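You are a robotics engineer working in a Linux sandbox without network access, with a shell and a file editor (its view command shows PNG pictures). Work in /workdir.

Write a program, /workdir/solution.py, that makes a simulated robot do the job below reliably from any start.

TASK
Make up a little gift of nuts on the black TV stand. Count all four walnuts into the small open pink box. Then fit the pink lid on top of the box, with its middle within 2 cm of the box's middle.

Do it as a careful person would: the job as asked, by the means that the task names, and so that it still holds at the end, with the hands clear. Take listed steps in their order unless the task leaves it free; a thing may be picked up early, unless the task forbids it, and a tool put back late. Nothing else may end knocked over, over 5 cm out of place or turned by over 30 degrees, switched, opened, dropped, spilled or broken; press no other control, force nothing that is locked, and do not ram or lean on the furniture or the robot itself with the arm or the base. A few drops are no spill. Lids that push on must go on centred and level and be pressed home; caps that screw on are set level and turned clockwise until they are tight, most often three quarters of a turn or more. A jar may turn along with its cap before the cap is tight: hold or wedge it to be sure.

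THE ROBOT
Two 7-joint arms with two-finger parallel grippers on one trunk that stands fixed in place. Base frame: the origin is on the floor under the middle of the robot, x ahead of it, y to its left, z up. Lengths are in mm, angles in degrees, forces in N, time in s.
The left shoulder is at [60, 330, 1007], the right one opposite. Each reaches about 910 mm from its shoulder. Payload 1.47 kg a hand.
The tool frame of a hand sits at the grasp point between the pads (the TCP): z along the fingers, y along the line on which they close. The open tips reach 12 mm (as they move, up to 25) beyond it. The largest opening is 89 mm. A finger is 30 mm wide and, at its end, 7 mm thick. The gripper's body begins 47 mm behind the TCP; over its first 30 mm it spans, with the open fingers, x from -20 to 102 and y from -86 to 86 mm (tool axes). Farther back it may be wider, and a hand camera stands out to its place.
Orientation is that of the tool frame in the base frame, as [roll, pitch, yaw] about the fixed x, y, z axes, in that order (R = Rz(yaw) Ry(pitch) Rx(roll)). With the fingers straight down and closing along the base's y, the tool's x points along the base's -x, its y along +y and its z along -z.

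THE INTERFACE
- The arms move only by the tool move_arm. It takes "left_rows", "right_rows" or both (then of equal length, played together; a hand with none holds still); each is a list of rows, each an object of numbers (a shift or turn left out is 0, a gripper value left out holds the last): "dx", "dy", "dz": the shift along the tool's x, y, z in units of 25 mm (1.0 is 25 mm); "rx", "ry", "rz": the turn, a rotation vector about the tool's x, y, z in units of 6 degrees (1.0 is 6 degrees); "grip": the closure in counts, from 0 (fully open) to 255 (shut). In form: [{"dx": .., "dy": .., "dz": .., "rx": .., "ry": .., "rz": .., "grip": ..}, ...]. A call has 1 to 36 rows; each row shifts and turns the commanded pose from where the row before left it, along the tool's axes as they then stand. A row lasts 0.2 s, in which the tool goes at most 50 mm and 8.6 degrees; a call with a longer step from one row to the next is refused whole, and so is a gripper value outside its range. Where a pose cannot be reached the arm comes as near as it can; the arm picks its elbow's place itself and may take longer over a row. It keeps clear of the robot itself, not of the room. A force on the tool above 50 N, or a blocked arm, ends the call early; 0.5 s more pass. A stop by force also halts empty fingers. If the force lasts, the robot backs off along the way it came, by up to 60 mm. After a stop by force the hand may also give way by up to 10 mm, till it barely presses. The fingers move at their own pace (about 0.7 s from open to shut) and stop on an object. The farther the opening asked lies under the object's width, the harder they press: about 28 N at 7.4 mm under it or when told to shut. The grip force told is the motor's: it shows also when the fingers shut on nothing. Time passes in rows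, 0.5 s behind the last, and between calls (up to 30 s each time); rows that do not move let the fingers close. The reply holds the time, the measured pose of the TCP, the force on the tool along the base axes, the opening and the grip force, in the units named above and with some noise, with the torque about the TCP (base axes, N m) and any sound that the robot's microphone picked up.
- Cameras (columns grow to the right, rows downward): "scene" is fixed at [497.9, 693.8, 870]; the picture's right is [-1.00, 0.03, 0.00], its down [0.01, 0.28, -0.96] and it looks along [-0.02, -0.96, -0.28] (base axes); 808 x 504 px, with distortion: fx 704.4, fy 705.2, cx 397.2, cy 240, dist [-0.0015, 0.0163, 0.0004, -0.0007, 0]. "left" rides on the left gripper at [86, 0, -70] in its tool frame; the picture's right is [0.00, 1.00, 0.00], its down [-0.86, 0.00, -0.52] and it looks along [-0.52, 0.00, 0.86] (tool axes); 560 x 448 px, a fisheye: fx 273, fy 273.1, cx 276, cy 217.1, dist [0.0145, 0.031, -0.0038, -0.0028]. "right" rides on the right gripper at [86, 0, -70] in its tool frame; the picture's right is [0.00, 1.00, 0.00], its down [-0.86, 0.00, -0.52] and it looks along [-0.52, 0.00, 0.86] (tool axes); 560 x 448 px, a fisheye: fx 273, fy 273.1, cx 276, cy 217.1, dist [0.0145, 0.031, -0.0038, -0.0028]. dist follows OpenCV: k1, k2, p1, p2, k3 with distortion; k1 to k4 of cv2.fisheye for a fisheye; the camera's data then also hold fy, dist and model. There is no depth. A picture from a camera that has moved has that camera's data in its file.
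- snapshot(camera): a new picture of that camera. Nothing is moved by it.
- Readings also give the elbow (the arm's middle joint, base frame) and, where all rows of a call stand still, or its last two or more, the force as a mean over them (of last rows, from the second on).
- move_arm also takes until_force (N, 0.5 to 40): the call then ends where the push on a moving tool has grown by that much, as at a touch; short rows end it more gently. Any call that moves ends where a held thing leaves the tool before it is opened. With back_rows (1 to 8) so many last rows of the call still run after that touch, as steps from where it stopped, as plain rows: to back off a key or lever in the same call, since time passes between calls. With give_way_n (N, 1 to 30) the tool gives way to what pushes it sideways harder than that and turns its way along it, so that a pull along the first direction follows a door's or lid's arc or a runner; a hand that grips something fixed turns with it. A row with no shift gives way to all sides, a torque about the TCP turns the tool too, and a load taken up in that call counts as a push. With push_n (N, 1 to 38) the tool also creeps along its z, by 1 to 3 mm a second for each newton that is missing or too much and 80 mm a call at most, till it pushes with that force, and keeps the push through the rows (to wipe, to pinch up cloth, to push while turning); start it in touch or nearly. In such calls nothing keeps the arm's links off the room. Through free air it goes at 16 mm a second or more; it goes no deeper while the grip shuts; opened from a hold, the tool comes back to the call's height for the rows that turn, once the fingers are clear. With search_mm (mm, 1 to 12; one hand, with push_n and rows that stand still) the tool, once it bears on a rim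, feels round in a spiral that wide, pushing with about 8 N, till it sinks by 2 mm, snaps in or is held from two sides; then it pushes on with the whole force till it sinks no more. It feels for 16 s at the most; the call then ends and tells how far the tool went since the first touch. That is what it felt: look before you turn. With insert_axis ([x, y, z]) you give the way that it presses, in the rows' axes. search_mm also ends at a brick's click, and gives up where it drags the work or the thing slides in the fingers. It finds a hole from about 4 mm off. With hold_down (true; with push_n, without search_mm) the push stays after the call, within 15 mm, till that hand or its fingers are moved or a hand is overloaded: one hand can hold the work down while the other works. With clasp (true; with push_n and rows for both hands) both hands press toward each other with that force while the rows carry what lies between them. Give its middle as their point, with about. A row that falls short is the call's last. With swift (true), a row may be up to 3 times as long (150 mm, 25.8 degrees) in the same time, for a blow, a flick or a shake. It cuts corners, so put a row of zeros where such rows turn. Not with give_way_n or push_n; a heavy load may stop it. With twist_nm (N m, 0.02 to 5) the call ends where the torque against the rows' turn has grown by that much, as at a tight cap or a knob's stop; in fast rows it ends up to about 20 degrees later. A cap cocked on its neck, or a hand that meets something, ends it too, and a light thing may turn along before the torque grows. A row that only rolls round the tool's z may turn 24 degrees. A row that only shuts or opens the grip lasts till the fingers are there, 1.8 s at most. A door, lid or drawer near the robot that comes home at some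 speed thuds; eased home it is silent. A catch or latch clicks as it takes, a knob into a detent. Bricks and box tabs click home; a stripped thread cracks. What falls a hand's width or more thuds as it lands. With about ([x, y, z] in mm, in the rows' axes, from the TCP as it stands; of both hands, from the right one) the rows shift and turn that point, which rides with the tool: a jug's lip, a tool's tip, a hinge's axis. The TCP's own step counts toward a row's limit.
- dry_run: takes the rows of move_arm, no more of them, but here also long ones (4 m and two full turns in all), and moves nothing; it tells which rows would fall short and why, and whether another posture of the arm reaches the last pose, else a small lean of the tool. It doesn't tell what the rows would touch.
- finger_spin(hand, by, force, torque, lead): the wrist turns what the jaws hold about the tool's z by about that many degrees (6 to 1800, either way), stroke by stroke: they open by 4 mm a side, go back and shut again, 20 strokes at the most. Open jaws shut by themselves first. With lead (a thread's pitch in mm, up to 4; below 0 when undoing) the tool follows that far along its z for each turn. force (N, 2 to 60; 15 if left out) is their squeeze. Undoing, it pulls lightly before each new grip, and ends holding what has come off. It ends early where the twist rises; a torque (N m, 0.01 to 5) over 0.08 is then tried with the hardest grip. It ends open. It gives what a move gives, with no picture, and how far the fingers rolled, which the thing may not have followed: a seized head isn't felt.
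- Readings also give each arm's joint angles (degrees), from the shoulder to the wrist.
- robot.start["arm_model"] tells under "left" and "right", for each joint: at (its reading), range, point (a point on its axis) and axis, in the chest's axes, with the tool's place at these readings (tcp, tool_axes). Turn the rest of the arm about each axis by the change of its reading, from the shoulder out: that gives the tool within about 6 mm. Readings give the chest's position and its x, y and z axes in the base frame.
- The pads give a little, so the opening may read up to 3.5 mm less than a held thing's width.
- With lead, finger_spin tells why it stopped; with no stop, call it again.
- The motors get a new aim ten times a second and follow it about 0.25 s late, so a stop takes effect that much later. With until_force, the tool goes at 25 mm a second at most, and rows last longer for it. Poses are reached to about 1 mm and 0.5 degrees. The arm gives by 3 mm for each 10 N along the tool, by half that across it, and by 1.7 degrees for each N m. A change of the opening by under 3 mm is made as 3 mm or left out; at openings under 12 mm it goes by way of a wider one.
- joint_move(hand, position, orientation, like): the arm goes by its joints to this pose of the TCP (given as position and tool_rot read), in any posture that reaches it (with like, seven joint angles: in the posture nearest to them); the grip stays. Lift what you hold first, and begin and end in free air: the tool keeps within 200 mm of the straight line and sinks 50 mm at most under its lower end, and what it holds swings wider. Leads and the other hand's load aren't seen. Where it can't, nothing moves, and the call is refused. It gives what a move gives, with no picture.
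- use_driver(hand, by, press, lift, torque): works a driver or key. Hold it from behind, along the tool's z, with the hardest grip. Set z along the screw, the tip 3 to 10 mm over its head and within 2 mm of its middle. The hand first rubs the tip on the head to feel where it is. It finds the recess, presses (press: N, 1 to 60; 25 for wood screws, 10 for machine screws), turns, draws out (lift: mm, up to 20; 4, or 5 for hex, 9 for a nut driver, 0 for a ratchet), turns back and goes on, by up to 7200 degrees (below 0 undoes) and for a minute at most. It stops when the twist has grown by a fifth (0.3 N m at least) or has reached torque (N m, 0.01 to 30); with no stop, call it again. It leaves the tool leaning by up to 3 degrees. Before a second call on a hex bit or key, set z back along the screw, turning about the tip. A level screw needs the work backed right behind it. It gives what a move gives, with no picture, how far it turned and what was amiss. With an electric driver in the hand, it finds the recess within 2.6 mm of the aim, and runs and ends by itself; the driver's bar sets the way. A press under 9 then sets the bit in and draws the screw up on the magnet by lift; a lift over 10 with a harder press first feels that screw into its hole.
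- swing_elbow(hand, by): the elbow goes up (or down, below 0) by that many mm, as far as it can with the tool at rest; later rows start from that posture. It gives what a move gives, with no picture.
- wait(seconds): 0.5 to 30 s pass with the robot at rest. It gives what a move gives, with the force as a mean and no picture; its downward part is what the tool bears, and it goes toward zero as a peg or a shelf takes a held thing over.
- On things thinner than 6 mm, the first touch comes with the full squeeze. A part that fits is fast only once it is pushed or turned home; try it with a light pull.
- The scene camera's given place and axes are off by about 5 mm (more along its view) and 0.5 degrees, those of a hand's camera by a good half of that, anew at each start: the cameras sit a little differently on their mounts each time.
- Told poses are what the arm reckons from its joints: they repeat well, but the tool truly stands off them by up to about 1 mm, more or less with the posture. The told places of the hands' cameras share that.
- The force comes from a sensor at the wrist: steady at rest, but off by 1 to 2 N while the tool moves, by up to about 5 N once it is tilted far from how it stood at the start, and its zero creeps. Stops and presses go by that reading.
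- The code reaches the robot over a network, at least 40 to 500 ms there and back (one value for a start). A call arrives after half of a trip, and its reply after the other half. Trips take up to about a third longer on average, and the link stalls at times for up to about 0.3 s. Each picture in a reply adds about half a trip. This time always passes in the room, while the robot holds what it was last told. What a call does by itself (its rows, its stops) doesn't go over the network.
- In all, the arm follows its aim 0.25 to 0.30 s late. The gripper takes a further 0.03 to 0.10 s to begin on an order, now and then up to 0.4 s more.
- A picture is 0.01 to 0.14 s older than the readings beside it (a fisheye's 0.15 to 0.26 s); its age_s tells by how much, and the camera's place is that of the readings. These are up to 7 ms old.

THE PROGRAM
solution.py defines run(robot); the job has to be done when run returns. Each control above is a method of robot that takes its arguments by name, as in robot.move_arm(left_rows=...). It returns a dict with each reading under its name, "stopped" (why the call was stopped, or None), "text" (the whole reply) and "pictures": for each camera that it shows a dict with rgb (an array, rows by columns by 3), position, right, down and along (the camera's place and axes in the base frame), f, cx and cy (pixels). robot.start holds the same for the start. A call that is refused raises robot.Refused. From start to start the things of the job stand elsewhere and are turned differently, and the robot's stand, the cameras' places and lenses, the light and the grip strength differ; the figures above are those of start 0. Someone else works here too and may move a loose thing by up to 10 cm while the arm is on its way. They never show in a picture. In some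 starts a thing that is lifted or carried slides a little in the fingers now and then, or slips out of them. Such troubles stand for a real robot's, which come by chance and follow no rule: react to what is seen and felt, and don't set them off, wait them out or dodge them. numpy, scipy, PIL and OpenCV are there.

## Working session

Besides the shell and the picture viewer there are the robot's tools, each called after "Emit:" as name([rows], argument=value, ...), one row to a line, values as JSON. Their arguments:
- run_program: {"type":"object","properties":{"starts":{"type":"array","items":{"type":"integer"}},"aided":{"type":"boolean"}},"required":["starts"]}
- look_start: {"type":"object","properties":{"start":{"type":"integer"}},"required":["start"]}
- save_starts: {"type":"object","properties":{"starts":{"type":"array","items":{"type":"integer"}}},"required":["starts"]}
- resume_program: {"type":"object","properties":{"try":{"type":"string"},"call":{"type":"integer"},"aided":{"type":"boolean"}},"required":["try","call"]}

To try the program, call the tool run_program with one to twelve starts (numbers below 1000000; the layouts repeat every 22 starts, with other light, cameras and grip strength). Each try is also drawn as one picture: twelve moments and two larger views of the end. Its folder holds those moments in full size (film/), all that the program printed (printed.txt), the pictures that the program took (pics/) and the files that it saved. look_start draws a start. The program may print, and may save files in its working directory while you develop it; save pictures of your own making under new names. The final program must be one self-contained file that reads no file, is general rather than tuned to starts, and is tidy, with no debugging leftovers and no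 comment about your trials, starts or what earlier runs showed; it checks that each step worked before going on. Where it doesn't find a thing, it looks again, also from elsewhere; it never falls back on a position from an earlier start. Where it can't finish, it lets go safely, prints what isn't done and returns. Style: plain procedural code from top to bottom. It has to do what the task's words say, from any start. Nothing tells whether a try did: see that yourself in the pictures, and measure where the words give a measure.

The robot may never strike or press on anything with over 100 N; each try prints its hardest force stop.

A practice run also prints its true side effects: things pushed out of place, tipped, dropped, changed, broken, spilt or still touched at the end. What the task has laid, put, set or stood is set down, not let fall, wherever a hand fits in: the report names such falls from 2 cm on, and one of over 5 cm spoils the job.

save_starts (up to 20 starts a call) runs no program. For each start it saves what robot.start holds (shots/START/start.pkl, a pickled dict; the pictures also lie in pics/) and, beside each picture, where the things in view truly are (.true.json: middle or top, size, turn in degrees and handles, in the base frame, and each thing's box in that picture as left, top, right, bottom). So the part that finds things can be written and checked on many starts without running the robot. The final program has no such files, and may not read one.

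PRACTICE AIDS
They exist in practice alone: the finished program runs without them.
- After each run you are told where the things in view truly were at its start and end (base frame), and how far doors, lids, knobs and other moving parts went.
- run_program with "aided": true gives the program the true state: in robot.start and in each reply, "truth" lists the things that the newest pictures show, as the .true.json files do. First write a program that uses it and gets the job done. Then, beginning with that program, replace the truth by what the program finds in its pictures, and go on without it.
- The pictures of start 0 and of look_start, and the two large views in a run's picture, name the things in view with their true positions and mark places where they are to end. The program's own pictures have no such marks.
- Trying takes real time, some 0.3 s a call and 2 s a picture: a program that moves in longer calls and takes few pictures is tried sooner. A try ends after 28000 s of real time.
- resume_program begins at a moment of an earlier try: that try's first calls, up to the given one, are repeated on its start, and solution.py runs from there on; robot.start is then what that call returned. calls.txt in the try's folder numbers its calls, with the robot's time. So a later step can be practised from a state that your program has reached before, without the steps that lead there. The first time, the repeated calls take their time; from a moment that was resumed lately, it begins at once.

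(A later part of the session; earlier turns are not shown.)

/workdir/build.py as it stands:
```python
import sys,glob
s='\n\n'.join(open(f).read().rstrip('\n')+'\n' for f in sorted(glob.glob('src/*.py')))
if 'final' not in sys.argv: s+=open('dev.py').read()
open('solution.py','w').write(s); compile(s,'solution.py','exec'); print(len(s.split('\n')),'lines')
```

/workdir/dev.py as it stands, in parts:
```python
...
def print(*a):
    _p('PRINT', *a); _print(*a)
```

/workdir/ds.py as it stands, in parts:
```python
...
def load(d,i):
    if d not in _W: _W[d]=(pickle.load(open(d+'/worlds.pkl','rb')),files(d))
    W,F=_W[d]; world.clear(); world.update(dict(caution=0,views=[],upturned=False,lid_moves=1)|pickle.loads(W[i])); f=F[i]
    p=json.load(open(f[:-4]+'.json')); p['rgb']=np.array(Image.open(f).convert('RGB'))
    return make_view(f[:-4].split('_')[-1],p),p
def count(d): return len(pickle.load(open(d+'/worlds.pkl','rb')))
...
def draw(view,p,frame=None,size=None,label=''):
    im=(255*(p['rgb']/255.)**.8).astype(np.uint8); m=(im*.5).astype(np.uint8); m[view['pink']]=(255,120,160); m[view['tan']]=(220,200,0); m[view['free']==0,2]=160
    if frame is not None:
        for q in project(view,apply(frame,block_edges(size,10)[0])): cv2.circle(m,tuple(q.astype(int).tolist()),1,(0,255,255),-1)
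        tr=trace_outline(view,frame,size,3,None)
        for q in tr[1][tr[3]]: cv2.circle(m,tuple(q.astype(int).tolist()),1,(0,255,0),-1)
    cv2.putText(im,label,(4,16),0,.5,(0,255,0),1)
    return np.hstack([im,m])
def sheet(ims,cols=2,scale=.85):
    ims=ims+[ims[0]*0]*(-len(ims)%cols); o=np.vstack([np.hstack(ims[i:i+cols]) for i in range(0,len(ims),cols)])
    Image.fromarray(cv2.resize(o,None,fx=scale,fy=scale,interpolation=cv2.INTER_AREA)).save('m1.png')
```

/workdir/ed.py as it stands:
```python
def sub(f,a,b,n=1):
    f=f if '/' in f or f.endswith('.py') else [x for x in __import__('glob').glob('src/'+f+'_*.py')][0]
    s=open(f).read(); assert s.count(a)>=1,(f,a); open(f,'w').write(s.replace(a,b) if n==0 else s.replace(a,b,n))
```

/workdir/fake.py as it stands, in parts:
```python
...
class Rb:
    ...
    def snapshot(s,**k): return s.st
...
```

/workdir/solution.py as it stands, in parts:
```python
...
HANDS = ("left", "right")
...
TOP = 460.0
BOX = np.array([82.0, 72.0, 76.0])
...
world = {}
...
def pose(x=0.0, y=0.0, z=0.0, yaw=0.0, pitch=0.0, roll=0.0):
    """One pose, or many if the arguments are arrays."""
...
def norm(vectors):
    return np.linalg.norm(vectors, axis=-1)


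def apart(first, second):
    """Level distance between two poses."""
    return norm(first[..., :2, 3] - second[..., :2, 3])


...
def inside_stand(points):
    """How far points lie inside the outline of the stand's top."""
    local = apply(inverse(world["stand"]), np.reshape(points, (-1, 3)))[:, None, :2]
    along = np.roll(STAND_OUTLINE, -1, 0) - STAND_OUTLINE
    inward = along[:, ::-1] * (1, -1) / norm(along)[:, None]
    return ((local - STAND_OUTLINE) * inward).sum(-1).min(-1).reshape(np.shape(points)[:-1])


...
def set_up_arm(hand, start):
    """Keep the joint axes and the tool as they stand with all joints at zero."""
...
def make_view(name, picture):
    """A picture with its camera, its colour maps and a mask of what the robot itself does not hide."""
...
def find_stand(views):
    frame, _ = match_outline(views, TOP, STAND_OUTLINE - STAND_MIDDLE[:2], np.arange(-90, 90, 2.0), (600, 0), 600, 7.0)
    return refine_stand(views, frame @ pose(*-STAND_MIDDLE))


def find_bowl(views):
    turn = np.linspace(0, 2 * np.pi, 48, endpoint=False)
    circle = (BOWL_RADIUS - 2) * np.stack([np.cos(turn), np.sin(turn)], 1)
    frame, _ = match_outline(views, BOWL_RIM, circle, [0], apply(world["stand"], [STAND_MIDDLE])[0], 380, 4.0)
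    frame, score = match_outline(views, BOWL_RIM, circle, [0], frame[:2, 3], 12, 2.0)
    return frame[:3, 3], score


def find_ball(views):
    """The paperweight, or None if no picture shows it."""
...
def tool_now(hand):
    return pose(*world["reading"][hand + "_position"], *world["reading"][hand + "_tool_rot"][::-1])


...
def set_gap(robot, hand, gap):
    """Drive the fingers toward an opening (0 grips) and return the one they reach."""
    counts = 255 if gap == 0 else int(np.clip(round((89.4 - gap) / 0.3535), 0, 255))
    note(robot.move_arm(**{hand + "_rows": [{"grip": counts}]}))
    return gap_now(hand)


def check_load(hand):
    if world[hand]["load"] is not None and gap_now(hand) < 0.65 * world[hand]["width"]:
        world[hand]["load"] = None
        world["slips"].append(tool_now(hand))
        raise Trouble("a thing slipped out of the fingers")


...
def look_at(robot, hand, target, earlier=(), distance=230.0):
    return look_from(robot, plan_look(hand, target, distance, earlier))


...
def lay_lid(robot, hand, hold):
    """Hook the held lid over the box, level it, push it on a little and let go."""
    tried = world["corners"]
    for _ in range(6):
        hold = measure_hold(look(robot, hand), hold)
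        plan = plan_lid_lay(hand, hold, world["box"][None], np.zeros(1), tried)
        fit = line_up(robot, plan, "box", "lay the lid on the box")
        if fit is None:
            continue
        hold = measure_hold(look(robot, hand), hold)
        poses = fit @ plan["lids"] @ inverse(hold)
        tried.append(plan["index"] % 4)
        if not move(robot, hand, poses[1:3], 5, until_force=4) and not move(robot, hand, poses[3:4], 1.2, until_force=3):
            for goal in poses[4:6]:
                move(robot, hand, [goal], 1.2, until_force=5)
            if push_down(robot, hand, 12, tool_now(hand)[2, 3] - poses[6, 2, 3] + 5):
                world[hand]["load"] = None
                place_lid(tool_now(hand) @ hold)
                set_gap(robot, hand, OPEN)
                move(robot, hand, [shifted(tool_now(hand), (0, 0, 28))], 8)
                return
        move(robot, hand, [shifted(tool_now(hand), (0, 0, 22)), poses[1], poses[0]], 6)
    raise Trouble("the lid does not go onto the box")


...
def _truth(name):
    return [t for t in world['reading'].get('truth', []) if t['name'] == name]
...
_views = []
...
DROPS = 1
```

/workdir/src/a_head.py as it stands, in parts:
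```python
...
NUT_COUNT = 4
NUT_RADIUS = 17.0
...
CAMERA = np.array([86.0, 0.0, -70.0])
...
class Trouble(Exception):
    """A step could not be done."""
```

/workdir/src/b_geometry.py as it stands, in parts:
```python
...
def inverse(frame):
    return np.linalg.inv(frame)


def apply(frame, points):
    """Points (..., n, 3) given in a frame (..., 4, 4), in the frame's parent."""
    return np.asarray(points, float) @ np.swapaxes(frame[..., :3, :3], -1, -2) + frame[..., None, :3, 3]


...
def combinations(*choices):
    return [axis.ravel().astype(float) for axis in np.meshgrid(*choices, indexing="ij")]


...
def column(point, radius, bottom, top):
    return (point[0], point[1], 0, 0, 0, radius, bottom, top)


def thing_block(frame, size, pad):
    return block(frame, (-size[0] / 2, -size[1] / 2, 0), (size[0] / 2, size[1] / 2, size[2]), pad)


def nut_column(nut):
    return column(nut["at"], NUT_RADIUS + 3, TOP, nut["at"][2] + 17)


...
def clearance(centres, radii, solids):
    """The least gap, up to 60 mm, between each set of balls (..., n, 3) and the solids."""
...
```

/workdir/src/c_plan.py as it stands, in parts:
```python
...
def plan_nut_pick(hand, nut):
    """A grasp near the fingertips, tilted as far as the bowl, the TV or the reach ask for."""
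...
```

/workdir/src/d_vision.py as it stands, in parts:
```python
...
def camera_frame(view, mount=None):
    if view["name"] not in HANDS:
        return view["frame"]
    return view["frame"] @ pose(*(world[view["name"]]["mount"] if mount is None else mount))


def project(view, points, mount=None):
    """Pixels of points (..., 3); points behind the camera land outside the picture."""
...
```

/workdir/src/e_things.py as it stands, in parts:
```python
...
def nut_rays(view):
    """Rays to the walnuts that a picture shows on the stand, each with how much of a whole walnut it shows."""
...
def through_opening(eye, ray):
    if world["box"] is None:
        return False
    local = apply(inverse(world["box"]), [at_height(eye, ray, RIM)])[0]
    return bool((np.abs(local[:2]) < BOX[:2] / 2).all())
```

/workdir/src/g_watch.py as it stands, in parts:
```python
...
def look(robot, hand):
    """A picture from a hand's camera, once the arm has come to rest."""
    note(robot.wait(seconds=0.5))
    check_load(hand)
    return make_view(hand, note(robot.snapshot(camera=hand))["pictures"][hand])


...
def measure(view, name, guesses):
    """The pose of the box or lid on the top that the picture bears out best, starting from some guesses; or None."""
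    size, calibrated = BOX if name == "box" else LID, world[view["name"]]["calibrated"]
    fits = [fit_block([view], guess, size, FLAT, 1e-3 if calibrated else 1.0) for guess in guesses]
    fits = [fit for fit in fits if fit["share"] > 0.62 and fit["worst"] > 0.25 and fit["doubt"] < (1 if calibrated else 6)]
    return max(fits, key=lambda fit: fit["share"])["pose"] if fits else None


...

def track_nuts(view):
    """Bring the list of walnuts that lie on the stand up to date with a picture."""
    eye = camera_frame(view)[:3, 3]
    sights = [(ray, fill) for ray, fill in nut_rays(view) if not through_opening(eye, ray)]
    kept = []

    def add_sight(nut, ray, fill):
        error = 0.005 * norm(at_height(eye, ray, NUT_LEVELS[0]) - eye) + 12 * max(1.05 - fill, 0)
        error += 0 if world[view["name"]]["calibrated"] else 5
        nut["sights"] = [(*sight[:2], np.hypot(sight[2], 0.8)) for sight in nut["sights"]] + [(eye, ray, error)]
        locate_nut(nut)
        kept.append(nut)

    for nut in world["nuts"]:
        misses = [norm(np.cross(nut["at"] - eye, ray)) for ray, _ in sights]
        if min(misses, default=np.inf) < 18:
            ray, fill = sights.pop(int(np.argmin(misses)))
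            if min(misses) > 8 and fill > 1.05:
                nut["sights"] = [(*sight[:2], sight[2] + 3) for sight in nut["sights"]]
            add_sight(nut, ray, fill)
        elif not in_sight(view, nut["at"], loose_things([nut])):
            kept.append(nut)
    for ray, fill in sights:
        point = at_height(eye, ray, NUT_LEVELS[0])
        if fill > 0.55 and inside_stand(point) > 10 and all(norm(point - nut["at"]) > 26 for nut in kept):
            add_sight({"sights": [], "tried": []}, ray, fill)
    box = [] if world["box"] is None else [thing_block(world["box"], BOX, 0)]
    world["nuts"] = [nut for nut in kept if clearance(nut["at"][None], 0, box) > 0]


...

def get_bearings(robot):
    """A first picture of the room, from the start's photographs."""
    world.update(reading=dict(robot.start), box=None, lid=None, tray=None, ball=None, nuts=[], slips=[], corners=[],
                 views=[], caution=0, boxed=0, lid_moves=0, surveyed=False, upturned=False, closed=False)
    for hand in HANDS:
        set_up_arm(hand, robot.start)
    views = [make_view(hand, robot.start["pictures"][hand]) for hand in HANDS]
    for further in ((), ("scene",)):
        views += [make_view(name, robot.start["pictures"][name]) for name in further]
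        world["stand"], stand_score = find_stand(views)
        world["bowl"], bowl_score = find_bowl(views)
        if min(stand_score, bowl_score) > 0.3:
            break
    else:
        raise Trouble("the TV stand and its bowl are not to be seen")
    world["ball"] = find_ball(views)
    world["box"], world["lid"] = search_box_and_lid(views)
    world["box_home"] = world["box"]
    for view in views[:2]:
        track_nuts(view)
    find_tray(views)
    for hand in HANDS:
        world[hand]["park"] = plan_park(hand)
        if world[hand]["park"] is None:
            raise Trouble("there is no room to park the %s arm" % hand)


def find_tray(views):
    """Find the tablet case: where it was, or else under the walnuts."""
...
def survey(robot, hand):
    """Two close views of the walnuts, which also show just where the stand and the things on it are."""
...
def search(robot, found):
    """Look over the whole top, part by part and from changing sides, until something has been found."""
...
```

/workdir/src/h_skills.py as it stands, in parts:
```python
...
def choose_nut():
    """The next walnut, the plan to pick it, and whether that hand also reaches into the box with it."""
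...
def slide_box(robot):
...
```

```bash
cd /workdir && grep -l "slipped\|left the tool" runs/0[01]*/log.txt runs/0[01]*/printed.txt 2>/dev/null; ls -d runs/0[01]* | wc -l; grep -c "> pick_nut" runs/0[01]*/log.txt | awk -F: '{s+=$2} END {print "picks",s}';  grep -c "> lay_lid" runs/0[01]*/log.txt | awk -F: '{s+=$2} END {print "lays",s}'; f=$(grep -l "slipped" runs/0[01]*/log.txt | head -1); grep -B14 -A14 -m1 "slipped" $f | grep -v "plan_route\|track_nuts" | cut -c1-210
```

```text
runs/013_start10/log.txt
runs/013_start13/log.txt
runs/013_start14/log.txt
runs/013_start20/log.txt
runs/013_start4/log.txt
runs/014_start102/log.txt
runs/014_start105/log.txt
runs/017_start110/log.txt
runs/017_start144/log.txt
runs/013_start13/printed.txt
68
picks 227
lays 48
 227.7     = look #26 (536.3 320.6 548.3 | y-24.1 p-36.9 r180.0) 
 227.7     = track lid True (565.2 309.8 460.0 | y155.8 p0.0 r-0.0) TRUE [565.0, 311.0, 468.0] y156.0 t0 
 229.5     = set_gap 89 -> 88.8 
 232.9     = move False 5 want [559.6 312.3 485.5] at (558.8 312.4 485.1 | y-24.1 p-36.9 r180.0) F [-0.3, -1.6, -0.1] gap 88.8  
 234.5     = set_gap 0 -> 79.9 
 236.3     = move False  want [540.4 321.  548.4] at (539.6 321.1 548.7 | y-24.0 p-37.0 r180.0) F [-0.5, -1.5, -0.8] gap 79.9  
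 236.3   > lay_lid left
 237.5     = look #27 (539.7 320.9 548.7 | y-24.0 p-37.0 r180.0) 
 237.5       = fit_block 1 views share 1.00 worst 1.00 doubt 0.22 
 237.5     = measure_hold (-9.9 0.6 24.5 | y-0.1 p-37.0 r179.9) lid (545.7 317.5 523.1 | y-23.9 p0.0 r-0.1)  TRUE [545.0, 318.0, 531.0] y156.0 t0 
 237.5     > approach lay the lid on the box left cost 10 end (651.2 175.5 549.6 | y-55.4 p-37.0 r-179.8)
 240.2       SOUND heard: thud
 241.5     ! approach Trouble('a thing slipped out of the fingers')
 241.5   ! lay_lid Trouble('a thing slipped out of the fingers')
 241.5 ! put_lid_on Trouble('a thing slipped out of the fingers')
 241.5 PRINT Setback: a thing slipped out of the fingers.
 241.5 > search 
 241.5   > approach have a look left cost 8 end (583.5 169.9 640.8 | y-60.0 p-45.0 r180.0)
 243.8   = look #28 (583.7 170.0 641.1 | y-59.7 p-44.9 r179.7) 
 243.8   = track box True (649.1 170.0 460.0 | y125.4 p-0.0 r-0.0) TRUE [649.0, 171.0, 498.0] y-55.0 t0 
 243.8   = track lid False None TRUE [561.0, 223.0, 468.0] y124.0 t0 
 243.8   > approach have a look left cost 16 end (510.0 366.9 641.7 | y20.0 p-30.0 r180.0)
 247.8   = look #29 (510.0 367.0 641.9 | y19.8 p-30.1 r-179.9) 
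 247.8   = track box True (649.1 170.0 460.0 | y125.4 p-0.0 r-0.0) TRUE [649.0, 171.0, 498.0] y-55.0 t0 
```

```bash
cd /workdir && grep -H -B2 -A2 "left the tool" runs/013_start10/log.txt runs/014_start102/log.txt runs/017_start110/log.txt | cut -c6-240; python - <<'E'
import glob,re
n=0;sl=[]
for d in sorted(glob.glob('/workdir/runs/01[0-7]_*')):
    try: L=open(d+'/log.txt').read().split('\n')
    except: continue
    H=[(float(l[:6]),[float(x) for x in re.search(r'measure_hold \((\S+) (\S+) (\S+) \| y\S+ p(\S+)',l).groups()]) for l in L if '= measure_hold' in l]
    if len(H)>=2:
        n+=1; a,b=H[0],H[1]
        dd=((a[1][0]-b[1][0])**2+(a[1][2]-b[1][2])**2)**.5
        if dd>1.6: sl.append((d[14:],round(b[0]-a[0]),round(dd,1),round(b[1][3]-a[1][3],1)))
print(n,sl)
E
```

```text
013_start10/log.txt- 304.8       = move False  want [630.9  81.6 591.9] at (615.0 83.9 565.0 | y-157.4 p-0.2 r180.0) F [-1.1, 0.9, 2.9] gap 12.2  
013_start10/log.txt- 304.8     = push_down True 
013_start10/log.txt: 305.8     = move True  want [615.   83.9 605. ] at (615.2 83.8 579.7 | y-157.4 p-0.2 r180.0) F [0.0, 0.1, 0.7] gap 16.0 stopped in row 3 (left hand): the held thing left the tool; the commanded pose is now the  
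013_start10/log.txt- 305.8   = press_lid True 
013_start10/log.txt- 305.8     > examine_lid left

014_start102/log.txt- 400.1       = move False  want [573.3 208.3 562.2] at (575.1 206.9 564.2 | y115.8 p0.3 r179.2) F [-3.1, -1.5, 34.0] gap 13.2  
014_start102/log.txt- 401.5       = move False  want [573.3 208.3 562.6] at (575.0 206.9 564.1 | y115.8 p0.4 r178.9) F [-2.8, -2.1, 36.6] gap 13.7  
014_start102/log.txt: 404.0       = move True  want [586.6 201.9 585.9] at (576.3 207.4 564.8 | y115.8 p0.0 r179.7) F [1.0, 0.2, 2.5] gap 16.1 stopped in row 7 (left hand): the held thing left the tool; the commanded pose is now the  
014_start102/log.txt- 404.0     = push_down True 
014_start102/log.txt- 406.1     = move False  want [576.3 207.4 604.8] at (575.5 207.0 604.7 | y115.7 p-0.1 r179.8) F [0.6, 0.2, -0.3] gap 16.3  

017_start110/log.txt- 307.7       = move False  want [594.5 -34.5 595.2] at (580.0 -20.0 564.8 | y-57.5 p0.0 r-179.9) F [0.5, 0.7, 1.7] gap 16.7  
017_start110/log.txt- 307.7     = push_down True 
017_start110/log.txt: 308.6     = move True  want [580.  -20.  604.8] at (579.7 -20.8 577.8 | y-57.5 p-0.1 r-180.0) F [-0.2, -0.1, -0.5] gap 16.7 stopped in row 3 (left hand): the held thing left the tool; the commanded pose is now the
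017_start110/log.txt- 308.6   = press_lid True 
017_start110/log.txt- 308.6     > examine_lid left
43 [('012_start4', 9, 2.1, -1.9), ('012_start5', 8, 2.6, -0.7), ('012_start7', 7, 5.5, -4.6), ('013_start20', 13, 3.2, -2.2), ('014_start102', 10, 3.0, -4.0), ('014_start103', 10, 4.9, -0.9), ('017_start139', 9, 3.4, 0.1)]
```

```bash
cd /workdir && cat > hack_nut.py <<'E'

_st = dict(n=0, at=None, drops=0)
_hr = np.random.default_rng()
def _maybe(robot, hand, where):
    if world[hand]["load"] is None or len(world[hand]["load"]) != 1 or _st["drops"] >= DROPS: return
    if _st["at"] is None: _st["at"], _st["n"] = _hr.integers(0, 5), 0
    _st["n"] += 1
    if _st["n"] > _st["at"]:
        _st["at"] = None; _st["drops"] += 1
        t = tool_now(hand); set_gap(robot, hand, 46); robot.wait(seconds=0.5); set_gap(robot, hand, 0); robot.wait(seconds=2)
        r = robot.snapshot(camera="scene"); r2 = robot.snapshot(camera=hand); _views.extend([b"", b""])
        T = {tuple(int(c) for c in x["centre"]) for q in (r, r2) for x in q.get("truth", []) if x["name"] == "walnut"}
        known = [n["at"] for n in world["nuts"]]
        T = [p for p in T if all(norm(k - p) > 8 for k in known)]
        print("DROP", where, "off box %.0f" % apart(t, world["box"]), "z %.0f" % t[2, 3], "inside %.0f" % inside_stand(t[:3, 3]), "boxed", world["boxed"], "->", T)
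        check_load(hand)
_gj, _mv = go_by_joints, move
def go_by_joints(robot, hand, *a):
    _gj(robot, hand, *a); _maybe(robot, hand, "leg")
def move(robot, hand, poses, *a, **k):
    r = _mv(robot, hand, poses, *a, **k)
    if tool_now(hand)[2, 3] > TOP + 70: _maybe(robot, hand, "move")
    return r
def put_lid_on(robot):
    v = look_at(robot, min(HANDS, key=lambda h: world[h]["parked"]), world["box"][:3, 3] + (0, 0, 60))
    print("IN BOX", sum(norm(np.array(t["centre"][:2]) - world["box"][:2, 3]) < 40 for t in _truth("walnut")))
    world["closed"] = True
E
python build.py && cat hack_nut.py >> solution.py && echo "DROPS = 2" >> solution.py
```

```text
1930 lines
```

Emit:
run_program(starts=[1,4,6,9,11,14,17,20], aided=true)

```text
start 1: the program ran to its end; ended at 415 s after 282 calls; force stops 0; side effects: none; picture: runs/028_start1/film.png
truly, at the start (base frame, mm): walnut middle [679.0, -155.0, 487.0], turned -135.0 degrees; bead box middle [523.0, 198.0, 498.0], turned 47.0 degrees; walnut middle [615.0, -148.0, 487.0], turned -135.0 degrees; walnut middle [651.0, -85.0, 487.0], turned -135.0 degrees; walnut middle [594.0, -71.0, 487.0], turned -135.0 degrees; bead box lid middle [672.0, 185.0, 468.0], turned 139.0 degrees; tablet case middle [633.0, -110.0, 466.0], turned -61.0 degrees; glass paperweight middle [674.0, -292.0, 491.0], turned -69.0 degrees; pedestal bowl middle [783.0, -235.0, 537.0], turned -69.0 degrees; old telephone handset middle [764.0, -381.0, 504.0], turned -57.0 degrees; slim telephone middle [764.0, -381.0, 475.0], turned -57.0 degrees
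truly, at the end (base frame, mm): walnut middle [518.0, 204.0, 505.0], turned -144.0 degrees; bead box middle [524.0, 197.0, 498.0], turned 47.0 degrees; bead box lid middle [672.0, 185.0, 468.0], turned 139.0 degrees; small photo frame middle [215.0, 523.0, 1096.0], turned -45.0 degrees
truly, parts that move: disc tray slides from 0 (shut) to 135 (open) mm: 0 at the start, 0 to 0 on the way, 0 at the end
DROP leg off box 147 z 586 inside 69 boxed 0 -> [(580, 46, 475)]
Setback: a thing slipped out of the fingers.
DROP leg off box 31 z 602 inside 89 boxed 0 -> [(514, 208, 479)]
Setback: a thing slipped out of the fingers.
IN BOX 4
Done: the walnuts are in the box and the lid is pressed home.

start 4: the program ran to its end; ended at 391 s after 236 calls; force stops 0; side effects: none; picture: runs/028_start4/film.png
truly, at the start (base frame, mm): walnut middle [679.0, -14.0, 487.0], turned -135.0 degrees; bead box middle [551.0, 206.0, 498.0], turned -29.0 degrees; walnut middle [615.0, -7.0, 487.0], turned -135.0 degrees; walnut middle [651.0, 57.0, 487.0], turned -135.0 degrees; walnut middle [590.0, 81.0, 487.0], turned 172.0 degrees; bead box lid middle [688.0, 279.0, 468.0], turned -33.0 degrees; glass paperweight middle [674.0, -151.0, 491.0], turned -69.0 degrees; old telephone handset middle [764.0, -240.0, 504.0], turned -57.0 degrees; pedestal bowl middle [783.0, -93.0, 537.0], turned -69.0 degrees; slim telephone middle [764.0, -240.0, 475.0], turned -57.0 degrees; tablet case middle [633.0, 31.0, 466.0], turned -61.0 degrees
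truly, at the end (base frame, mm): walnut middle [544.0, 194.0, 507.0], turned 145.0 degrees; bead box middle [550.0, 206.0, 498.0], turned -29.0 degrees; walnut middle [561.0, 218.0, 479.0], turned -51.0 degrees; walnut middle [530.0, 202.0, 479.0], turned 171.0 degrees; walnut middle [560.0, 181.0, 480.0], turned 176.0 degrees; bead box lid middle [688.0, 279.0, 468.0], turned -33.0 degrees
truly, parts that move: disc tray slides from 0 (shut) to 135 (open) mm: 0 at the start, 0 to 0 on the way, 0 at the end
DROP leg off box 14 z 590 inside 40 boxed 0 -> [(543, 192, 479)]
Setback: a thing slipped out of the fingers.
DROP leg off box 15 z 590 inside 42 boxed 0 -> [(560, 181, 480), (531, 201, 479)]
Setback: a thing slipped out of the fingers.
IN BOX 4
Done: the walnuts are in the box and the lid is pressed home.

start 6: the program ran to its end; ended at 252 s after 168 calls; force stops 0; side effects: none; picture: runs/028_start6/film.png
truly, at the start (base frame, mm): walnut middle [714.0, -49.0, 487.0], turned -135.0 degrees; bead box middle [588.0, 190.0, 498.0], turned 24.0 degrees; walnut middle [651.0, -42.0, 487.0], turned -135.0 degrees; walnut middle [686.0, 21.0, 487.0], turned -135.0 degrees; walnut middle [629.0, 35.0, 487.0], turned -135.0 degrees; bead box lid middle [705.0, 309.0, 468.0], turned 0.0 degrees; glass paperweight middle [710.0, -187.0, 491.0], turned -69.0 degrees; tablet case middle [669.0, -4.0, 466.0], turned -61.0 degrees; pedestal bowl middle [818.0, -129.0, 537.0], turned -69.0 degrees; old telephone handset middle [799.0, -275.0, 504.0], turned -57.0 degrees; slim telephone middle [799.0, -275.0, 475.0], turned -57.0 degrees
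truly, at the end (base frame, mm): walnut middle [663.0, 171.0, 482.0], turned -168.0 degrees; bead box middle [671.0, 193.0, 498.0], turned 21.0 degrees; walnut middle [650.0, 202.0, 479.0], turned -93.0 degrees; walnut middle [771.0, 159.0, 475.0], turned 166.0 degrees; walnut middle [695.0, 186.0, 479.0], turned -178.0 degrees; bead box lid middle [705.0, 309.0, 468.0], turned 0.0 degrees; small photo frame middle [250.0, 629.0, 1096.0], turned -45.0 degrees; keepsake plaque middle [126.0, 689.0, 1094.0], turned -49.0 degrees
truly, parts that move: disc tray slides from 0 (shut) to 135 (open) mm: 0 at the start, 0 to 0 on the way, 0 at the end; disc player play button slides from 0 (shut) to 2 (open) mm: -0 at the start, -0 to -0 on the way, -0 at the end; disc player eject button slides from 0 (shut) to 2 (open) mm: -0 at the start, -0 to -0 on the way, -0 at the end
DROP leg off box 107 z 583 inside 81 boxed 1 -> [(692, 196, 479), (771, 160, 475), (768, 160, 475)]
Setback: a thing slipped out of the fingers.
DROP leg off box 21 z 599 inside 129 boxed 1 -> [(650, 201, 479), (771, 159, 475), (677, 178, 479)]
Setback: a thing slipped out of the fingers.
Setback: no hand can get at a walnut.
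Setback: no hand can get at a walnut.
Setback: no hand can get at a walnut.
Setback: no hand can get at a walnut.
Setback: no hand can get at a walnut.
Not done: 2 of 4 walnuts are in the box, and the lid is not fitted.

start 9: the program ran to its end; ended at 264 s after 182 calls; force stops 0; side effects: none; picture: runs/028_start9/film.png
truly, at the start (base frame, mm): walnut middle [679.0, -85.0, 487.0], turned -135.0 degrees; bead box middle [584.0, 151.0, 498.0], turned -178.0 degrees; walnut middle [615.0, -78.0, 487.0], turned -135.0 degrees; walnut middle [651.0, -14.0, 487.0], turned -135.0 degrees; walnut middle [587.0, -7.0, 487.0], turned -29.0 degrees; bead box lid middle [636.0, 303.0, 468.0], turned 76.0 degrees; tablet case middle [633.0, -39.0, 466.0], turned -61.0 degrees; glass paperweight middle [674.0, -222.0, 491.0], turned -69.0 degrees; pedestal bowl middle [783.0, -164.0, 537.0], turned -69.0 degrees; old telephone handset middle [764.0, -310.0, 504.0], turned -57.0 degrees; slim telephone middle [764.0, -310.0, 475.0], turned -57.0 degrees
truly, at the end (base frame, mm): walnut middle [582.0, 135.0, 507.0], turned -20.0 degrees; bead box middle [585.0, 151.0, 498.0], turned -178.0 degrees; walnut middle [564.0, 136.0, 479.0], turned -62.0 degrees; walnut middle [597.0, 138.0, 479.0], turned -42.0 degrees; walnut middle [574.0, 166.0, 481.0], turned -50.0 degrees; bead box lid middle [636.0, 303.0, 468.0], turned 76.0 degrees
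truly, parts that move: disc tray slides from 0 (shut) to 135 (open) mm: 0 at the start, 0 to 0 on the way, 0 at the end
DROP move off box 151 z 593 inside 36 boxed 0 -> [(590, -1, 487)]
Setback: a thing slipped out of the fingers.
DROP leg off box 80 z 584 inside 69 boxed 0 -> [(580, 85, 475)]
Setback: a thing slipped out of the fingers.
IN BOX 4
Done: the walnuts are in the box and the lid is pressed home.

start 11: the program ran to its end; ended at 343 s after 248 calls; force stops 0; side effects: walnut on the floor; picture: runs/028_start11/film.png
truly, at the start (base frame, mm): walnut middle [608.0, -85.0, 487.0], turned -135.0 degrees; bead box middle [523.0, 127.0, 498.0], turned -163.0 degrees; walnut middle [544.0, -78.0, 487.0], turned -135.0 degrees; walnut middle [580.0, -14.0, 487.0], turned -135.0 degrees; walnut middle [513.0, -27.0, 487.0], turned -37.0 degrees; bead box lid middle [460.0, 237.0, 468.0], turned -166.0 degrees; pedestal bowl middle [712.0, -164.0, 537.0], turned -69.0 degrees; glass paperweight middle [604.0, -222.0, 491.0], turned -69.0 degrees; old telephone handset middle [693.0, -310.0, 504.0], turned -57.0 degrees; tablet case middle [562.0, -39.0, 466.0], turned -61.0 degrees; slim telephone middle [693.0, -310.0, 475.0], turned -57.0 degrees
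truly, at the end (base frame, mm): walnut middle [524.0, 114.0, 479.0], turned 36.0 degrees; bead box middle [524.0, 128.0, 498.0], turned -163.0 degrees; walnut middle [539.0, 148.0, 479.0], turned -45.0 degrees; walnut middle [500.0, 135.0, 479.0], turned -38.0 degrees; walnut middle [206.0, -322.0, 19.0], turned -67.0 degrees; bead box lid middle [460.0, 237.0, 468.0], turned -166.0 degrees; small photo frame middle [144.0, 594.0, 1096.0], turned -45.0 degrees
DROP leg off box 52 z 600 inside 82 boxed 0 -> [(621, -55, 487), (206, -322, 19)]
Setback: a thing slipped out of the fingers.
Setback: a walnut is not where it was.
DROP leg off box 12 z 591 inside 88 boxed 0 -> [(539, 148, 480), (206, -322, 19)]
Setback: a thing slipped out of the fingers.
IN BOX 3
Done: the walnuts are in the box and the lid is pressed home.

start 14: the program ran to its end; ended at 183 s after 125 calls; force stops 0; side effects: none; picture: runs/028_start14/film.png
truly, at the start (base frame, mm): walnut middle [714.0, -49.0, 487.0], turned -135.0 degrees; bead box middle [570.0, 211.0, 498.0], turned -154.0 degrees; walnut middle [651.0, -42.0, 487.0], turned -135.0 degrees; walnut middle [686.0, 21.0, 487.0], turned -135.0 degrees; walnut middle [639.0, 45.0, 487.0], turned 19.0 degrees; bead box lid middle [687.0, 304.0, 468.0], turned 75.0 degrees; pedestal bowl middle [818.0, -129.0, 537.0], turned -69.0 degrees; glass paperweight middle [710.0, -186.0, 491.0], turned -69.0 degrees; tablet case middle [669.0, -4.0, 466.0], turned -61.0 degrees; old telephone handset middle [799.0, -275.0, 504.0], turned -57.0 degrees; slim telephone middle [799.0, -275.0, 475.0], turned -57.0 degrees
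truly, at the end (base frame, mm): walnut middle [715.0, -50.0, 487.0], turned -135.0 degrees; bead box middle [614.0, 173.0, 498.0], turned -156.0 degrees; walnut middle [620.0, 194.0, 479.0], turned 15.0 degrees; walnut middle [711.0, -16.0, 487.0], turned -140.0 degrees; walnut middle [603.0, 165.0, 479.0], turned 153.0 degrees; bead box lid middle [687.0, 304.0, 468.0], turned 75.0 degrees; small photo frame middle [250.0, 629.0, 1096.0], turned -45.0 degrees; keepsake plaque middle [126.0, 689.0, 1094.0], turned -49.0 degrees
truly, parts that move: disc player eject button slides from 0 (shut) to 2 (open) mm: -0 at the start, -0 to -0 on the way, -0 at the end; disc tray slides from 0 (shut) to 135 (open) mm: 0 at the start, 0 to 0 on the way, 0 at the end; disc player play button slides from 0 (shut) to 2 (open) mm: -0 at the start, -0 to -0 on the way, -0 at the end
DROP leg off box 56 z 595 inside 74 boxed 0 -> [(666, 116, 475)]
Setback: a thing slipped out of the fingers.
DROP move off box 156 z 587 inside 62 boxed 0 -> [(711, -16, 487)]
Setback: a thing slipped out of the fingers.
Setback: no hand can get at a walnut.
Setback: no hand can get at a walnut.
Setback: no hand can get at a walnut.
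Setback: no hand can get at a walnut.
Setback: no hand can get at a walnut.
Not done: 2 of 4 walnuts are in the box, and the lid is not fitted.

start 17: the program ran to its end; ended at 306 s after 178 calls; force stops 0; side effects: none; picture: runs/028_start17/film.png
truly, at the start (base frame, mm): walnut middle [643.0, -120.0, 487.0], turned -135.0 degrees; bead box middle [496.0, 162.0, 498.0], turned 95.0 degrees; walnut middle [580.0, -113.0, 487.0], turned -135.0 degrees; walnut middle [615.0, -49.0, 487.0], turned -135.0 degrees; walnut middle [549.0, -29.0, 487.0], turned 147.0 degrees; bead box lid middle [579.0, 244.0, 468.0], turned 43.0 degrees; glass paperweight middle [639.0, -257.0, 491.0], turned -69.0 degrees; tablet case middle [598.0, -75.0, 466.0], turned -61.0 degrees; pedestal bowl middle [747.0, -200.0, 537.0], turned -69.0 degrees; old telephone handset middle [729.0, -346.0, 504.0], turned -57.0 degrees; slim telephone middle [729.0, -346.0, 475.0], turned -57.0 degrees
truly, at the end (base frame, mm): walnut middle [479.0, 148.0, 479.0], turned 92.0 degrees; bead box middle [494.0, 164.0, 498.0], turned 94.0 degrees; walnut middle [486.0, 186.0, 479.0], turned -179.0 degrees; walnut middle [512.0, 150.0, 479.0], turned -66.0 degrees; walnut middle [504.0, 105.0, 475.0], turned -162.0 degrees; bead box lid middle [579.0, 244.0, 468.0], turned 43.0 degrees
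truly, parts that move: disc tray slides from 0 (shut) to 135 (open) mm: 0 at the start, 0 to 0 on the way, 0 at the end
DROP leg off box 94 z 590 inside 47 boxed 0 -> [(504, 105, 475)]
Setback: a thing slipped out of the fingers.
DROP leg off box 13 z 591 inside 40 boxed 0 -> [(512, 162, 479), (504, 105, 475)]
Setback: a thing slipped out of the fingers.
Setback: the walnut is not between the fingers.
Setback: the walnut is not between the fingers.
Setback: the walnut is not between the fingers.
Setback: the walnut is not between the fingers.
Setback: the walnut is not between the fingers.
Not done: 2 of 4 walnuts are in the box, and the lid is not fitted.

start 20: the program ran to its end; ended at 1103 s after 621 calls; force stops 0; side effects: walnut on the floor; picture: runs/028_start20/film.png
truly, at the start (base frame, mm): walnut middle [643.0, -120.0, 487.0], turned -135.0 degrees; bead box middle [486.0, 236.0, 498.0], turned -58.0 degrees; walnut middle [580.0, -113.0, 487.0], turned -135.0 degrees; walnut middle [615.0, -49.0, 487.0], turned -135.0 degrees; walnut middle [569.0, -15.0, 487.0], turned 32.0 degrees; bead box lid middle [683.0, 164.0, 468.0], turned -10.0 degrees; glass paperweight middle [639.0, -257.0, 491.0], turned -69.0 degrees; pedestal bowl middle [747.0, -199.0, 537.0], turned -69.0 degrees; old telephone handset middle [729.0, -346.0, 504.0], turned -57.0 degrees; tablet case middle [598.0, -75.0, 466.0], turned -61.0 degrees; slim telephone middle [729.0, -346.0, 475.0], turned -57.0 degrees
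truly, at the end (base frame, mm): bead box middle [486.0, 237.0, 498.0], turned -59.0 degrees; bead box lid middle [683.0, 164.0, 468.0], turned -10.0 degrees; small photo frame middle [180.0, 559.0, 1096.0], turned -45.0 degrees
truly, parts that move: disc tray slides from 0 (shut) to 135 (open) mm: 0 at the start, 0 to 0 on the way, 0 at the end; disc player eject button slides from 0 (shut) to 2 (open) mm: -0 at the start, -0 to -0 on the way, -0 at the end
DROP move off box 257 z 592 inside 60 boxed 0 -> [(566, -33, 487)]
Setback: a thing slipped out of the fingers.
DROP leg off box 292 z 580 inside 52 boxed 0 -> [(968, 58, 15)]
Setback: a thing slipped out of the fingers.
Setback: a walnut is not to be found.
Setback: a walnut is not to be found.
Setback: a walnut is not to be found.
Setback: a walnut is not to be found.
Setback: a walnut is not to be found.
Not done: 3 of 4 walnuts are in the box, and the lid is not fitted.
```

```bash
cd /workdir && grep -A16 "> pick_nut \[50" runs/028_start17/log.txt | grep -v plan_route | head -14 | cut -c1-220; python - <<'E'
import glob,pickle,numpy as np
n=0
for d in sorted(glob.glob('/workdir/runs/01[0-7]_*')+glob.glob('/workdir/runs/028*')):
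    try: W=[pickle.loads(w) for w in pickle.load(open(d+'/worlds.pkl','rb')) if w]
    except: continue
    s=int(d.split('start')[1])%22
    import json
    T0={}
    for c in ['scene','left','right']:
        for t in json.load(open(f'/workdir/shots/{s}/pics/000_{c}.true.json'))['things']: T0.setdefault(t['name'],[]).append(np.array(t['centre']))
    n+=1; seen=set()
    for w in W:
        for t in w['reading'].get('truth',[]):
            if t['name'] in ('walnut','bead box','bead box lid') and t['name'] in T0:
                c=np.array(t['centre']); dd=min(np.linalg.norm(c-x) for x in T0[t['name']])
                lim={'walnut':490,'bead box':500,'bead box lid':470}[t['name']]
                inbox=t['name']=='walnut' and w['box'] is not None and np.linalg.norm(c[:2]-w['box'][:2,3])<45
                if dd>38 and c[2]<lim and not inbox and t['name'] not in seen and not (d.find('028')>0 and t['name']=='walnut'):
                    seen.add(t['name']); print(d[14:],t['name'][-6:],c.astype(int).tolist(),int(dd),'boxed',w['boxed'],end=' | ')
print(n)
E
```

```text
 165.1   > pick_nut [505.9  97.7 474.9] seat [-0.   0.  16.4] right cost 25 end (505.9 96.3 491.3 | y90.0 p-5.0 r180.0)
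 165.1     > approach pick up a walnut right cost 25 end (505.9 96.3 491.3 | y90.0 p-5.0 r180.0)
 175.6     = set_gap 52 -> 52.0 
 176.9     = look #18 (505.7 89.5 580.7 | y90.0 p-4.9 r180.0) 
 176.9     = track box True (494.7 163.4 460.0 | y94.2 p0.0 r-0.0) TRUE [494.0, 164.0, 498.0] y94.0 t0 
 176.9     = track lid True (578.9 242.8 460.0 | y42.7 p0.0 r0.0) TRUE [579.0, 244.0, 468.0] y43.0 t0 
 176.9     = track_nuts [ 644.6 -120.4  486.9]d[ 1.6 -0.4 -0.1] [505.9  97.7 474.9]d[ 1.9 -7.3 -0.1] inbox 2 
 181.9     = move False 5 want [505.9  96.3 491.3] at (506.1 97.6 491.9 | y90.0 p-4.9 r180.0) F [0.3, -0.1, -0.4] gap 52.0  
 183.2     = look #19 (506.0 96.8 492.2 | y90.0 p-4.9 r180.0) 
 183.2     = nut_share 0.00 
 184.7     = set_gap 52 -> 52.0 
 186.9     = move False  want [505.9  89.8 581. ] at (505.5 89.2 581.2 | y90.0 p-4.9 r180.0) F [0.0, -0.2, -0.4] gap 52.0  
 186.9   ! pick_nut Trouble('the walnut is not between the fingers')
 186.9 ! shift_next_nut Trouble('the walnut is not between the fingers')
010_start2 walnut [739, 165, 479] 235 boxed 3 | 011_start0 ox lid [605, 87, 468] 119 boxed 4 | 011_start2 ad box [695, 192, 498] 38 boxed 4 | 012_start10 ox lid [610, -45, 468] 77 boxed 4 | 012_start10 ad box [604, -33, 498] 116 boxed 4 | 012_start10 walnut [594, -52, 479] 154 boxed 4 | 012_start5 ox lid [529, 217, 468] 80 boxed 4 | 012_start6 ox lid [608, 321, 468] 97 boxed 4 | 012_start7 ox lid [624, 199, 468] 100 boxed 4 | 013_start10 ox lid [639, -25, 468] 53 boxed 4 | 013_start13 ox lid [561, 223, 468] 88 boxed 4 | 013_start14 ox lid [614, 329, 468] 77 boxed 4 | 013_start17 ox lid [604, 176, 468] 72 boxed 4 | 013_start19 ox lid [553, 111, 468] 51 boxed 4 | 017_start110 ox lid [632, 72, 468] 88 boxed 4 | 017_start139 ox lid [647, 174, 468] 74 boxed 4 | 017_start148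 ad box [754, 7, 498] 80 boxed 0 | 028_start14 ad box [614, 173, 498] 58 boxed 0 | 028_start6 ad box [668, 192, 498] 80 boxed 0 | 58
```

```bash
cd /workdir && python - <<'E'
from ds import *
ims=[]
for s in (1,4,9,11):
    d='runs/028_start%d'%s; v,p=load(d,count(d)-1)
    eye=camera_frame(v)[:3,3]
    print(s,[round(f,2) for r,f in nut_rays(v) if through_opening(eye,r)])
    im=draw(v,p,label=str(s)); c=project(v,world['box'][:3,3]+(0,0,50)).astype(int)
    ims.append(np.hstack([im[c[1]-80:c[1]+80,c[0]-80+k:c[0]+80+k] for k in (0,560)]))
sheet(ims,2,2)
E
```

```text
1 [np.float64(1.26), np.float64(0.6)]
4 [np.float64(1.36), np.float64(0.65)]
9 [np.float64(1.28), np.float64(0.71)]
11 [np.float64(0.92), np.float64(0.73), np.float64(0.52)]
```

View /workdir/m1.png

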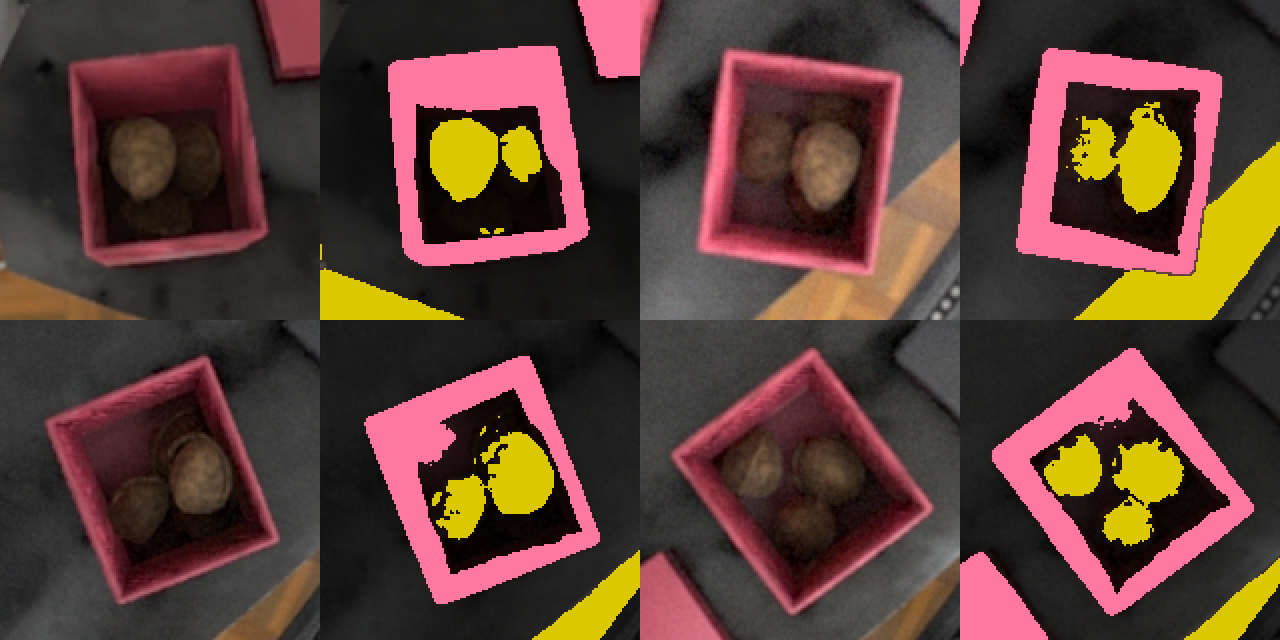

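```bash
cd /workdir && cat > t34.py <<'E'
from ds import *
import copy
for s in (6,14):
    d='runs/028_start%d'%s; v,p=load(d,count(d)-1)
    nuts=list(world['nuts']); box=world['box']; lid=world['lid']
    print(s,[n['at'] for n in nuts], apply(inverse(world['stand']),[n['at'] for n in nuts]))
    for label,ch in (('as is',{}),('alone',{'nuts':1}),('no box',{'box':None}),('no lid',{'lid':None}),('caution-8',{'caution':-8})):
        o=[]
        for n in nuts:
            keep={k:world[k] for k in ch}
            world.update({k:([n] if k=='nuts' else x) for k,x in ch.items()})
            o.append([None if (q:=plan_nut_pick(h,n)) is None else int(q['cost']) for h in HANDS])
            world.update(keep)
        print('  ',label,o)
E
python t34.py
```

```text
6 [array([771. , 159.8, 474.8])] [[218.5  87.2 474.8]]
   as is [[None, None]]
   alone [[None, None]]
   no box [[30, None]]
   no lid [[None, None]]
   caution-8 [[None, None]]
14 [array([713.7, -49.7, 486.8]), array([712.4, -16.6, 487. ])] [[ 91.3 -88.6 486.8]
 [101.8 -57.2 487. ]]
   as is [[None, None], [None, None]]
   alone [[None, 69], [50, 53]]
   no box [[None, None], [None, None]]
   no lid [[None, None], [None, None]]
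   caution-8 [[None, None], [None, None]]
```

```bash
cd /workdir && cat > /tmp/e.py <<'E'
import sys; sys.path.insert(0,'/workdir')
from ed import sub
sub('b','''def nut_column(nut):
    return column(nut["at"], NUT_RADIUS + 3, TOP, nut["at"][2] + 17)''','''def nut_column(nut, pad=3.0):
    return column(nut["at"], NUT_RADIUS + pad, TOP, nut["at"][2] + 14 + pad)''')
sub('c','''def plan_nut_pick(hand, nut):
    """A grasp near the fingertips, tilted as far as the bowl, the TV or the reach ask for."""''','''def plan_nut_pick(hand, nut, pad):
    """A grasp near the fingertips, tilted as far as the bowl, the TV or the reach ask for.

    The fingers keep the pad from the other walnuts; with one below zero they may nudge them aside.
    """''')
sub('c','''    others = [nut_column(other) for other''','''    sight = np.linspace(nut["at"], apply(grasps, [CAMERA])[:, 0], 12, axis=1)
    costs += 60 * (clearance(sight, 0, [thing_block(world["box"], BOX, 3)]) < 0)
    others = [nut_column(other, pad) for other''')
sub('h','''def choose_nut():
    """The next walnut, the plan to pick it, and whether that hand also reaches into the box with it."""''','''def choose_nut(pad):
    """The next walnut, the plan to pick it, and whether that hand also reaches into the box with it; or None."""''')
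sub('h','plan_nut_pick(hand, nut) for','plan_nut_pick(hand, nut, pad) for')
sub('h','''    if spare is None:
        world["surveyed"] = False
        raise Trouble("no hand can get at a walnut")
    return spare''','''    return spare''')
sub('h','''    nut, pick, direct = choose_nut()
''','''    choice = choose_nut(3) or choose_nut(-3) or choose_nut(-9)
    if choice is None:
        survey(robot, hand_at_work())
        if apart(world["box"], world["box_home"]) > 40:
            slide_box(robot)
        raise Trouble("no hand can get at a walnut")
    nut, pick, direct = choice
''')
sub('h','''    hand = min(HANDS, key=lambda hand: (not world[hand]["calibrated"], world[hand]["parked"]))
    views = []
    for _ in range(2):
        view = look_at(robot, hand, guess''','''    hand, views = hand_at_work(), []
    for _ in range(2):
        view = look_at(robot, hand, guess''')
sub('c','''def plan_stroke(''','''def hand_at_work():
    return min(HANDS, key=change_cost)


def plan_stroke(''')
sub('h','''    world["boxed"] += len(fallen_in)
''','''    print("A walnut slipped over the box and lies nowhere else on the stand; it is counted as in the box.")
    world["boxed"] += min(len(fallen_in), NUT_COUNT - world["boxed"])
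''')
E
python /tmp/e.py && python build.py && sed -i 's/plan_nut_pick(h,n)/plan_nut_pick(h,n,PAD)/; s/^for s in (6,14):/for s,PAD in ((14,-3),(14,-9)):/' t34.py && python t34.py | grep "as is"; grep -ln "plan_nut_pick\|choose_nut" *.py
```

```text
1942 lines
   as is [[None, None], [76, None]]
f1.py
f3.py
solution.py
t14.py
t28.py
t29.py
t34.pyTraceback (most recent call last):
  File "/workdir/t34.py", line 12, in <module>
    o.append([None if (q:=plan_nut_pick(h,n,PAD)) is None else int(q['cost']) for h in HANDS])
                          ~~~~~~~~~~~~~^^^^^^^^^
  File "<string>", line 444, in plan_nut_pick
  File "<string>", line 234, in thing_block
  File "<string>", line 224, in block
  File "<string>", line 93, in apply
TypeError: 'NoneType' object is not subscriptable
```

```bash
cd /workdir && cat > /tmp/e.py <<'E'
import sys; sys.path.insert(0,'/workdir')
from ed import sub
s=open('/workdir/src/g_watch.py').read()
a=s.index('def get_bearings('); b=s.index('    world["ball"] = find_ball(views)\n    world["box"], world["lid"]')
s=s[:a]+'''def find_furniture(views):
    world["stand"], stand_score = find_stand(views)
    world["bowl"], bowl_score = find_bowl(views)
    return min(stand_score, bowl_score) > 0.3


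def first_views(robot):
    """Find the stand and its bowl in the start's pictures, else in new ones with the hands turned on the spot."""
    views = [make_view(hand, robot.start["pictures"][hand]) for hand in HANDS]
    if find_furniture(views):
        return views
    views.append(make_view("scene", robot.start["pictures"]["scene"]))
    turns = [25, -50]
    while not find_furniture(views):
        if not turns:
            raise Trouble("the TV stand and its bowl are not to be seen")
        turn = turns.pop(0)
        for hand in HANDS:
            move(robot, hand, [tool_now(hand) @ pose(yaw=turn)], 2, until_force=4)
            views.append(look(robot, hand))
    return views


def get_bearings(robot):
    """A first picture of the room and of the things on the stand."""
    world.update(reading=dict(robot.start), box=None, lid=None, tray=None, ball=None, nuts=[], slips=[], corners=[],
                 views=[], caution=0, boxed=0, lid_moves=0, surveyed=False, upturned=False, closed=False)
    for hand in HANDS:
        set_up_arm(hand, robot.start)
    views = first_views(robot)
'''+s[b:]
open('/workdir/src/g_watch.py','w').write(s)
sub('g','''    track_nuts(view)


def find_furniture''','''    track_nuts(view)
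    if world["tray"] is None:
        find_tray([view])


def find_furniture''')
sub('g','''    fits = [fit for fit in fits if fit["share"] > 0.62 and fit["worst"] > 0.25 and fit["doubt"] < (1 if calibrated else 6)]
''','''    most_doubt = 1 if calibrated else 6
    fits = [fit for fit in fits if fit["share"] > 0.62 and fit["worst"] > 0.25 and fit["doubt"] < most_doubt]
''')
sub('h','''        if not move(robot, hand, poses[1:3], 5, until_force=4) and not move(robot, hand, poses[3:4], 1.2, until_force=3):
''','''        caught = move(robot, hand, poses[1:3], 5, until_force=4) or move(robot, hand, poses[3:4], 1.2, until_force=3)
        if not caught:
''')
E
python /tmp/e.py && python build.py && awk 'length>120 {print FILENAME":"FNR": "length}' src/*.py; python -m pyflakes solution.py 2>&1 | head; python - <<'E'
import re,glob
s=''.join(open(f).read() for f in sorted(glob.glob('/workdir/src/*.py')))
for n in re.findall(r'^def (\w+)|^([A-Z_]+) =',s,re.M):
    n=n[0] or n[1]
    if len(re.findall(r'\b'+n+r'\b',s))<2: print('unused',n)
E
```

```text
1961 lines
src/c_plan.py:150: 121
python3.13: No module named pyflakes
```

```bash
cd /workdir && python - <<'E'
from ed import sub
sub('c','''    yaw, tilt, side, x, y, level = combinations(np.arange(0, 360, 15), (-20, -10, 0, 10, 20, 27, 34, 42), (-10, 0, 10),
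                                                (1, 0.6, 0, -0.6), (0.95, 0.7, 0.4, 0, -0.4, -0.8), (43, 48, 53, 58, 62))''','''    yaw, tilt, side, x, y, level = combinations(
        np.arange(0, 360, 15), (-20, -10, 0, 10, 20, 27, 34, 42), (-10, 0, 10),
        (1, 0.6, 0, -0.6), (0.95, 0.7, 0.4, 0, -0.4, -0.8), (43, 48, 53, 58, 62))''')
sub('h','''        except (Trouble, robot.Refused) as trouble:
            print("Setback''','''        except (Trouble, robot.Refused, np.linalg.LinAlgError) as trouble:
            print("Setback''')
E
python build.py
```

```text
1962 lines
```

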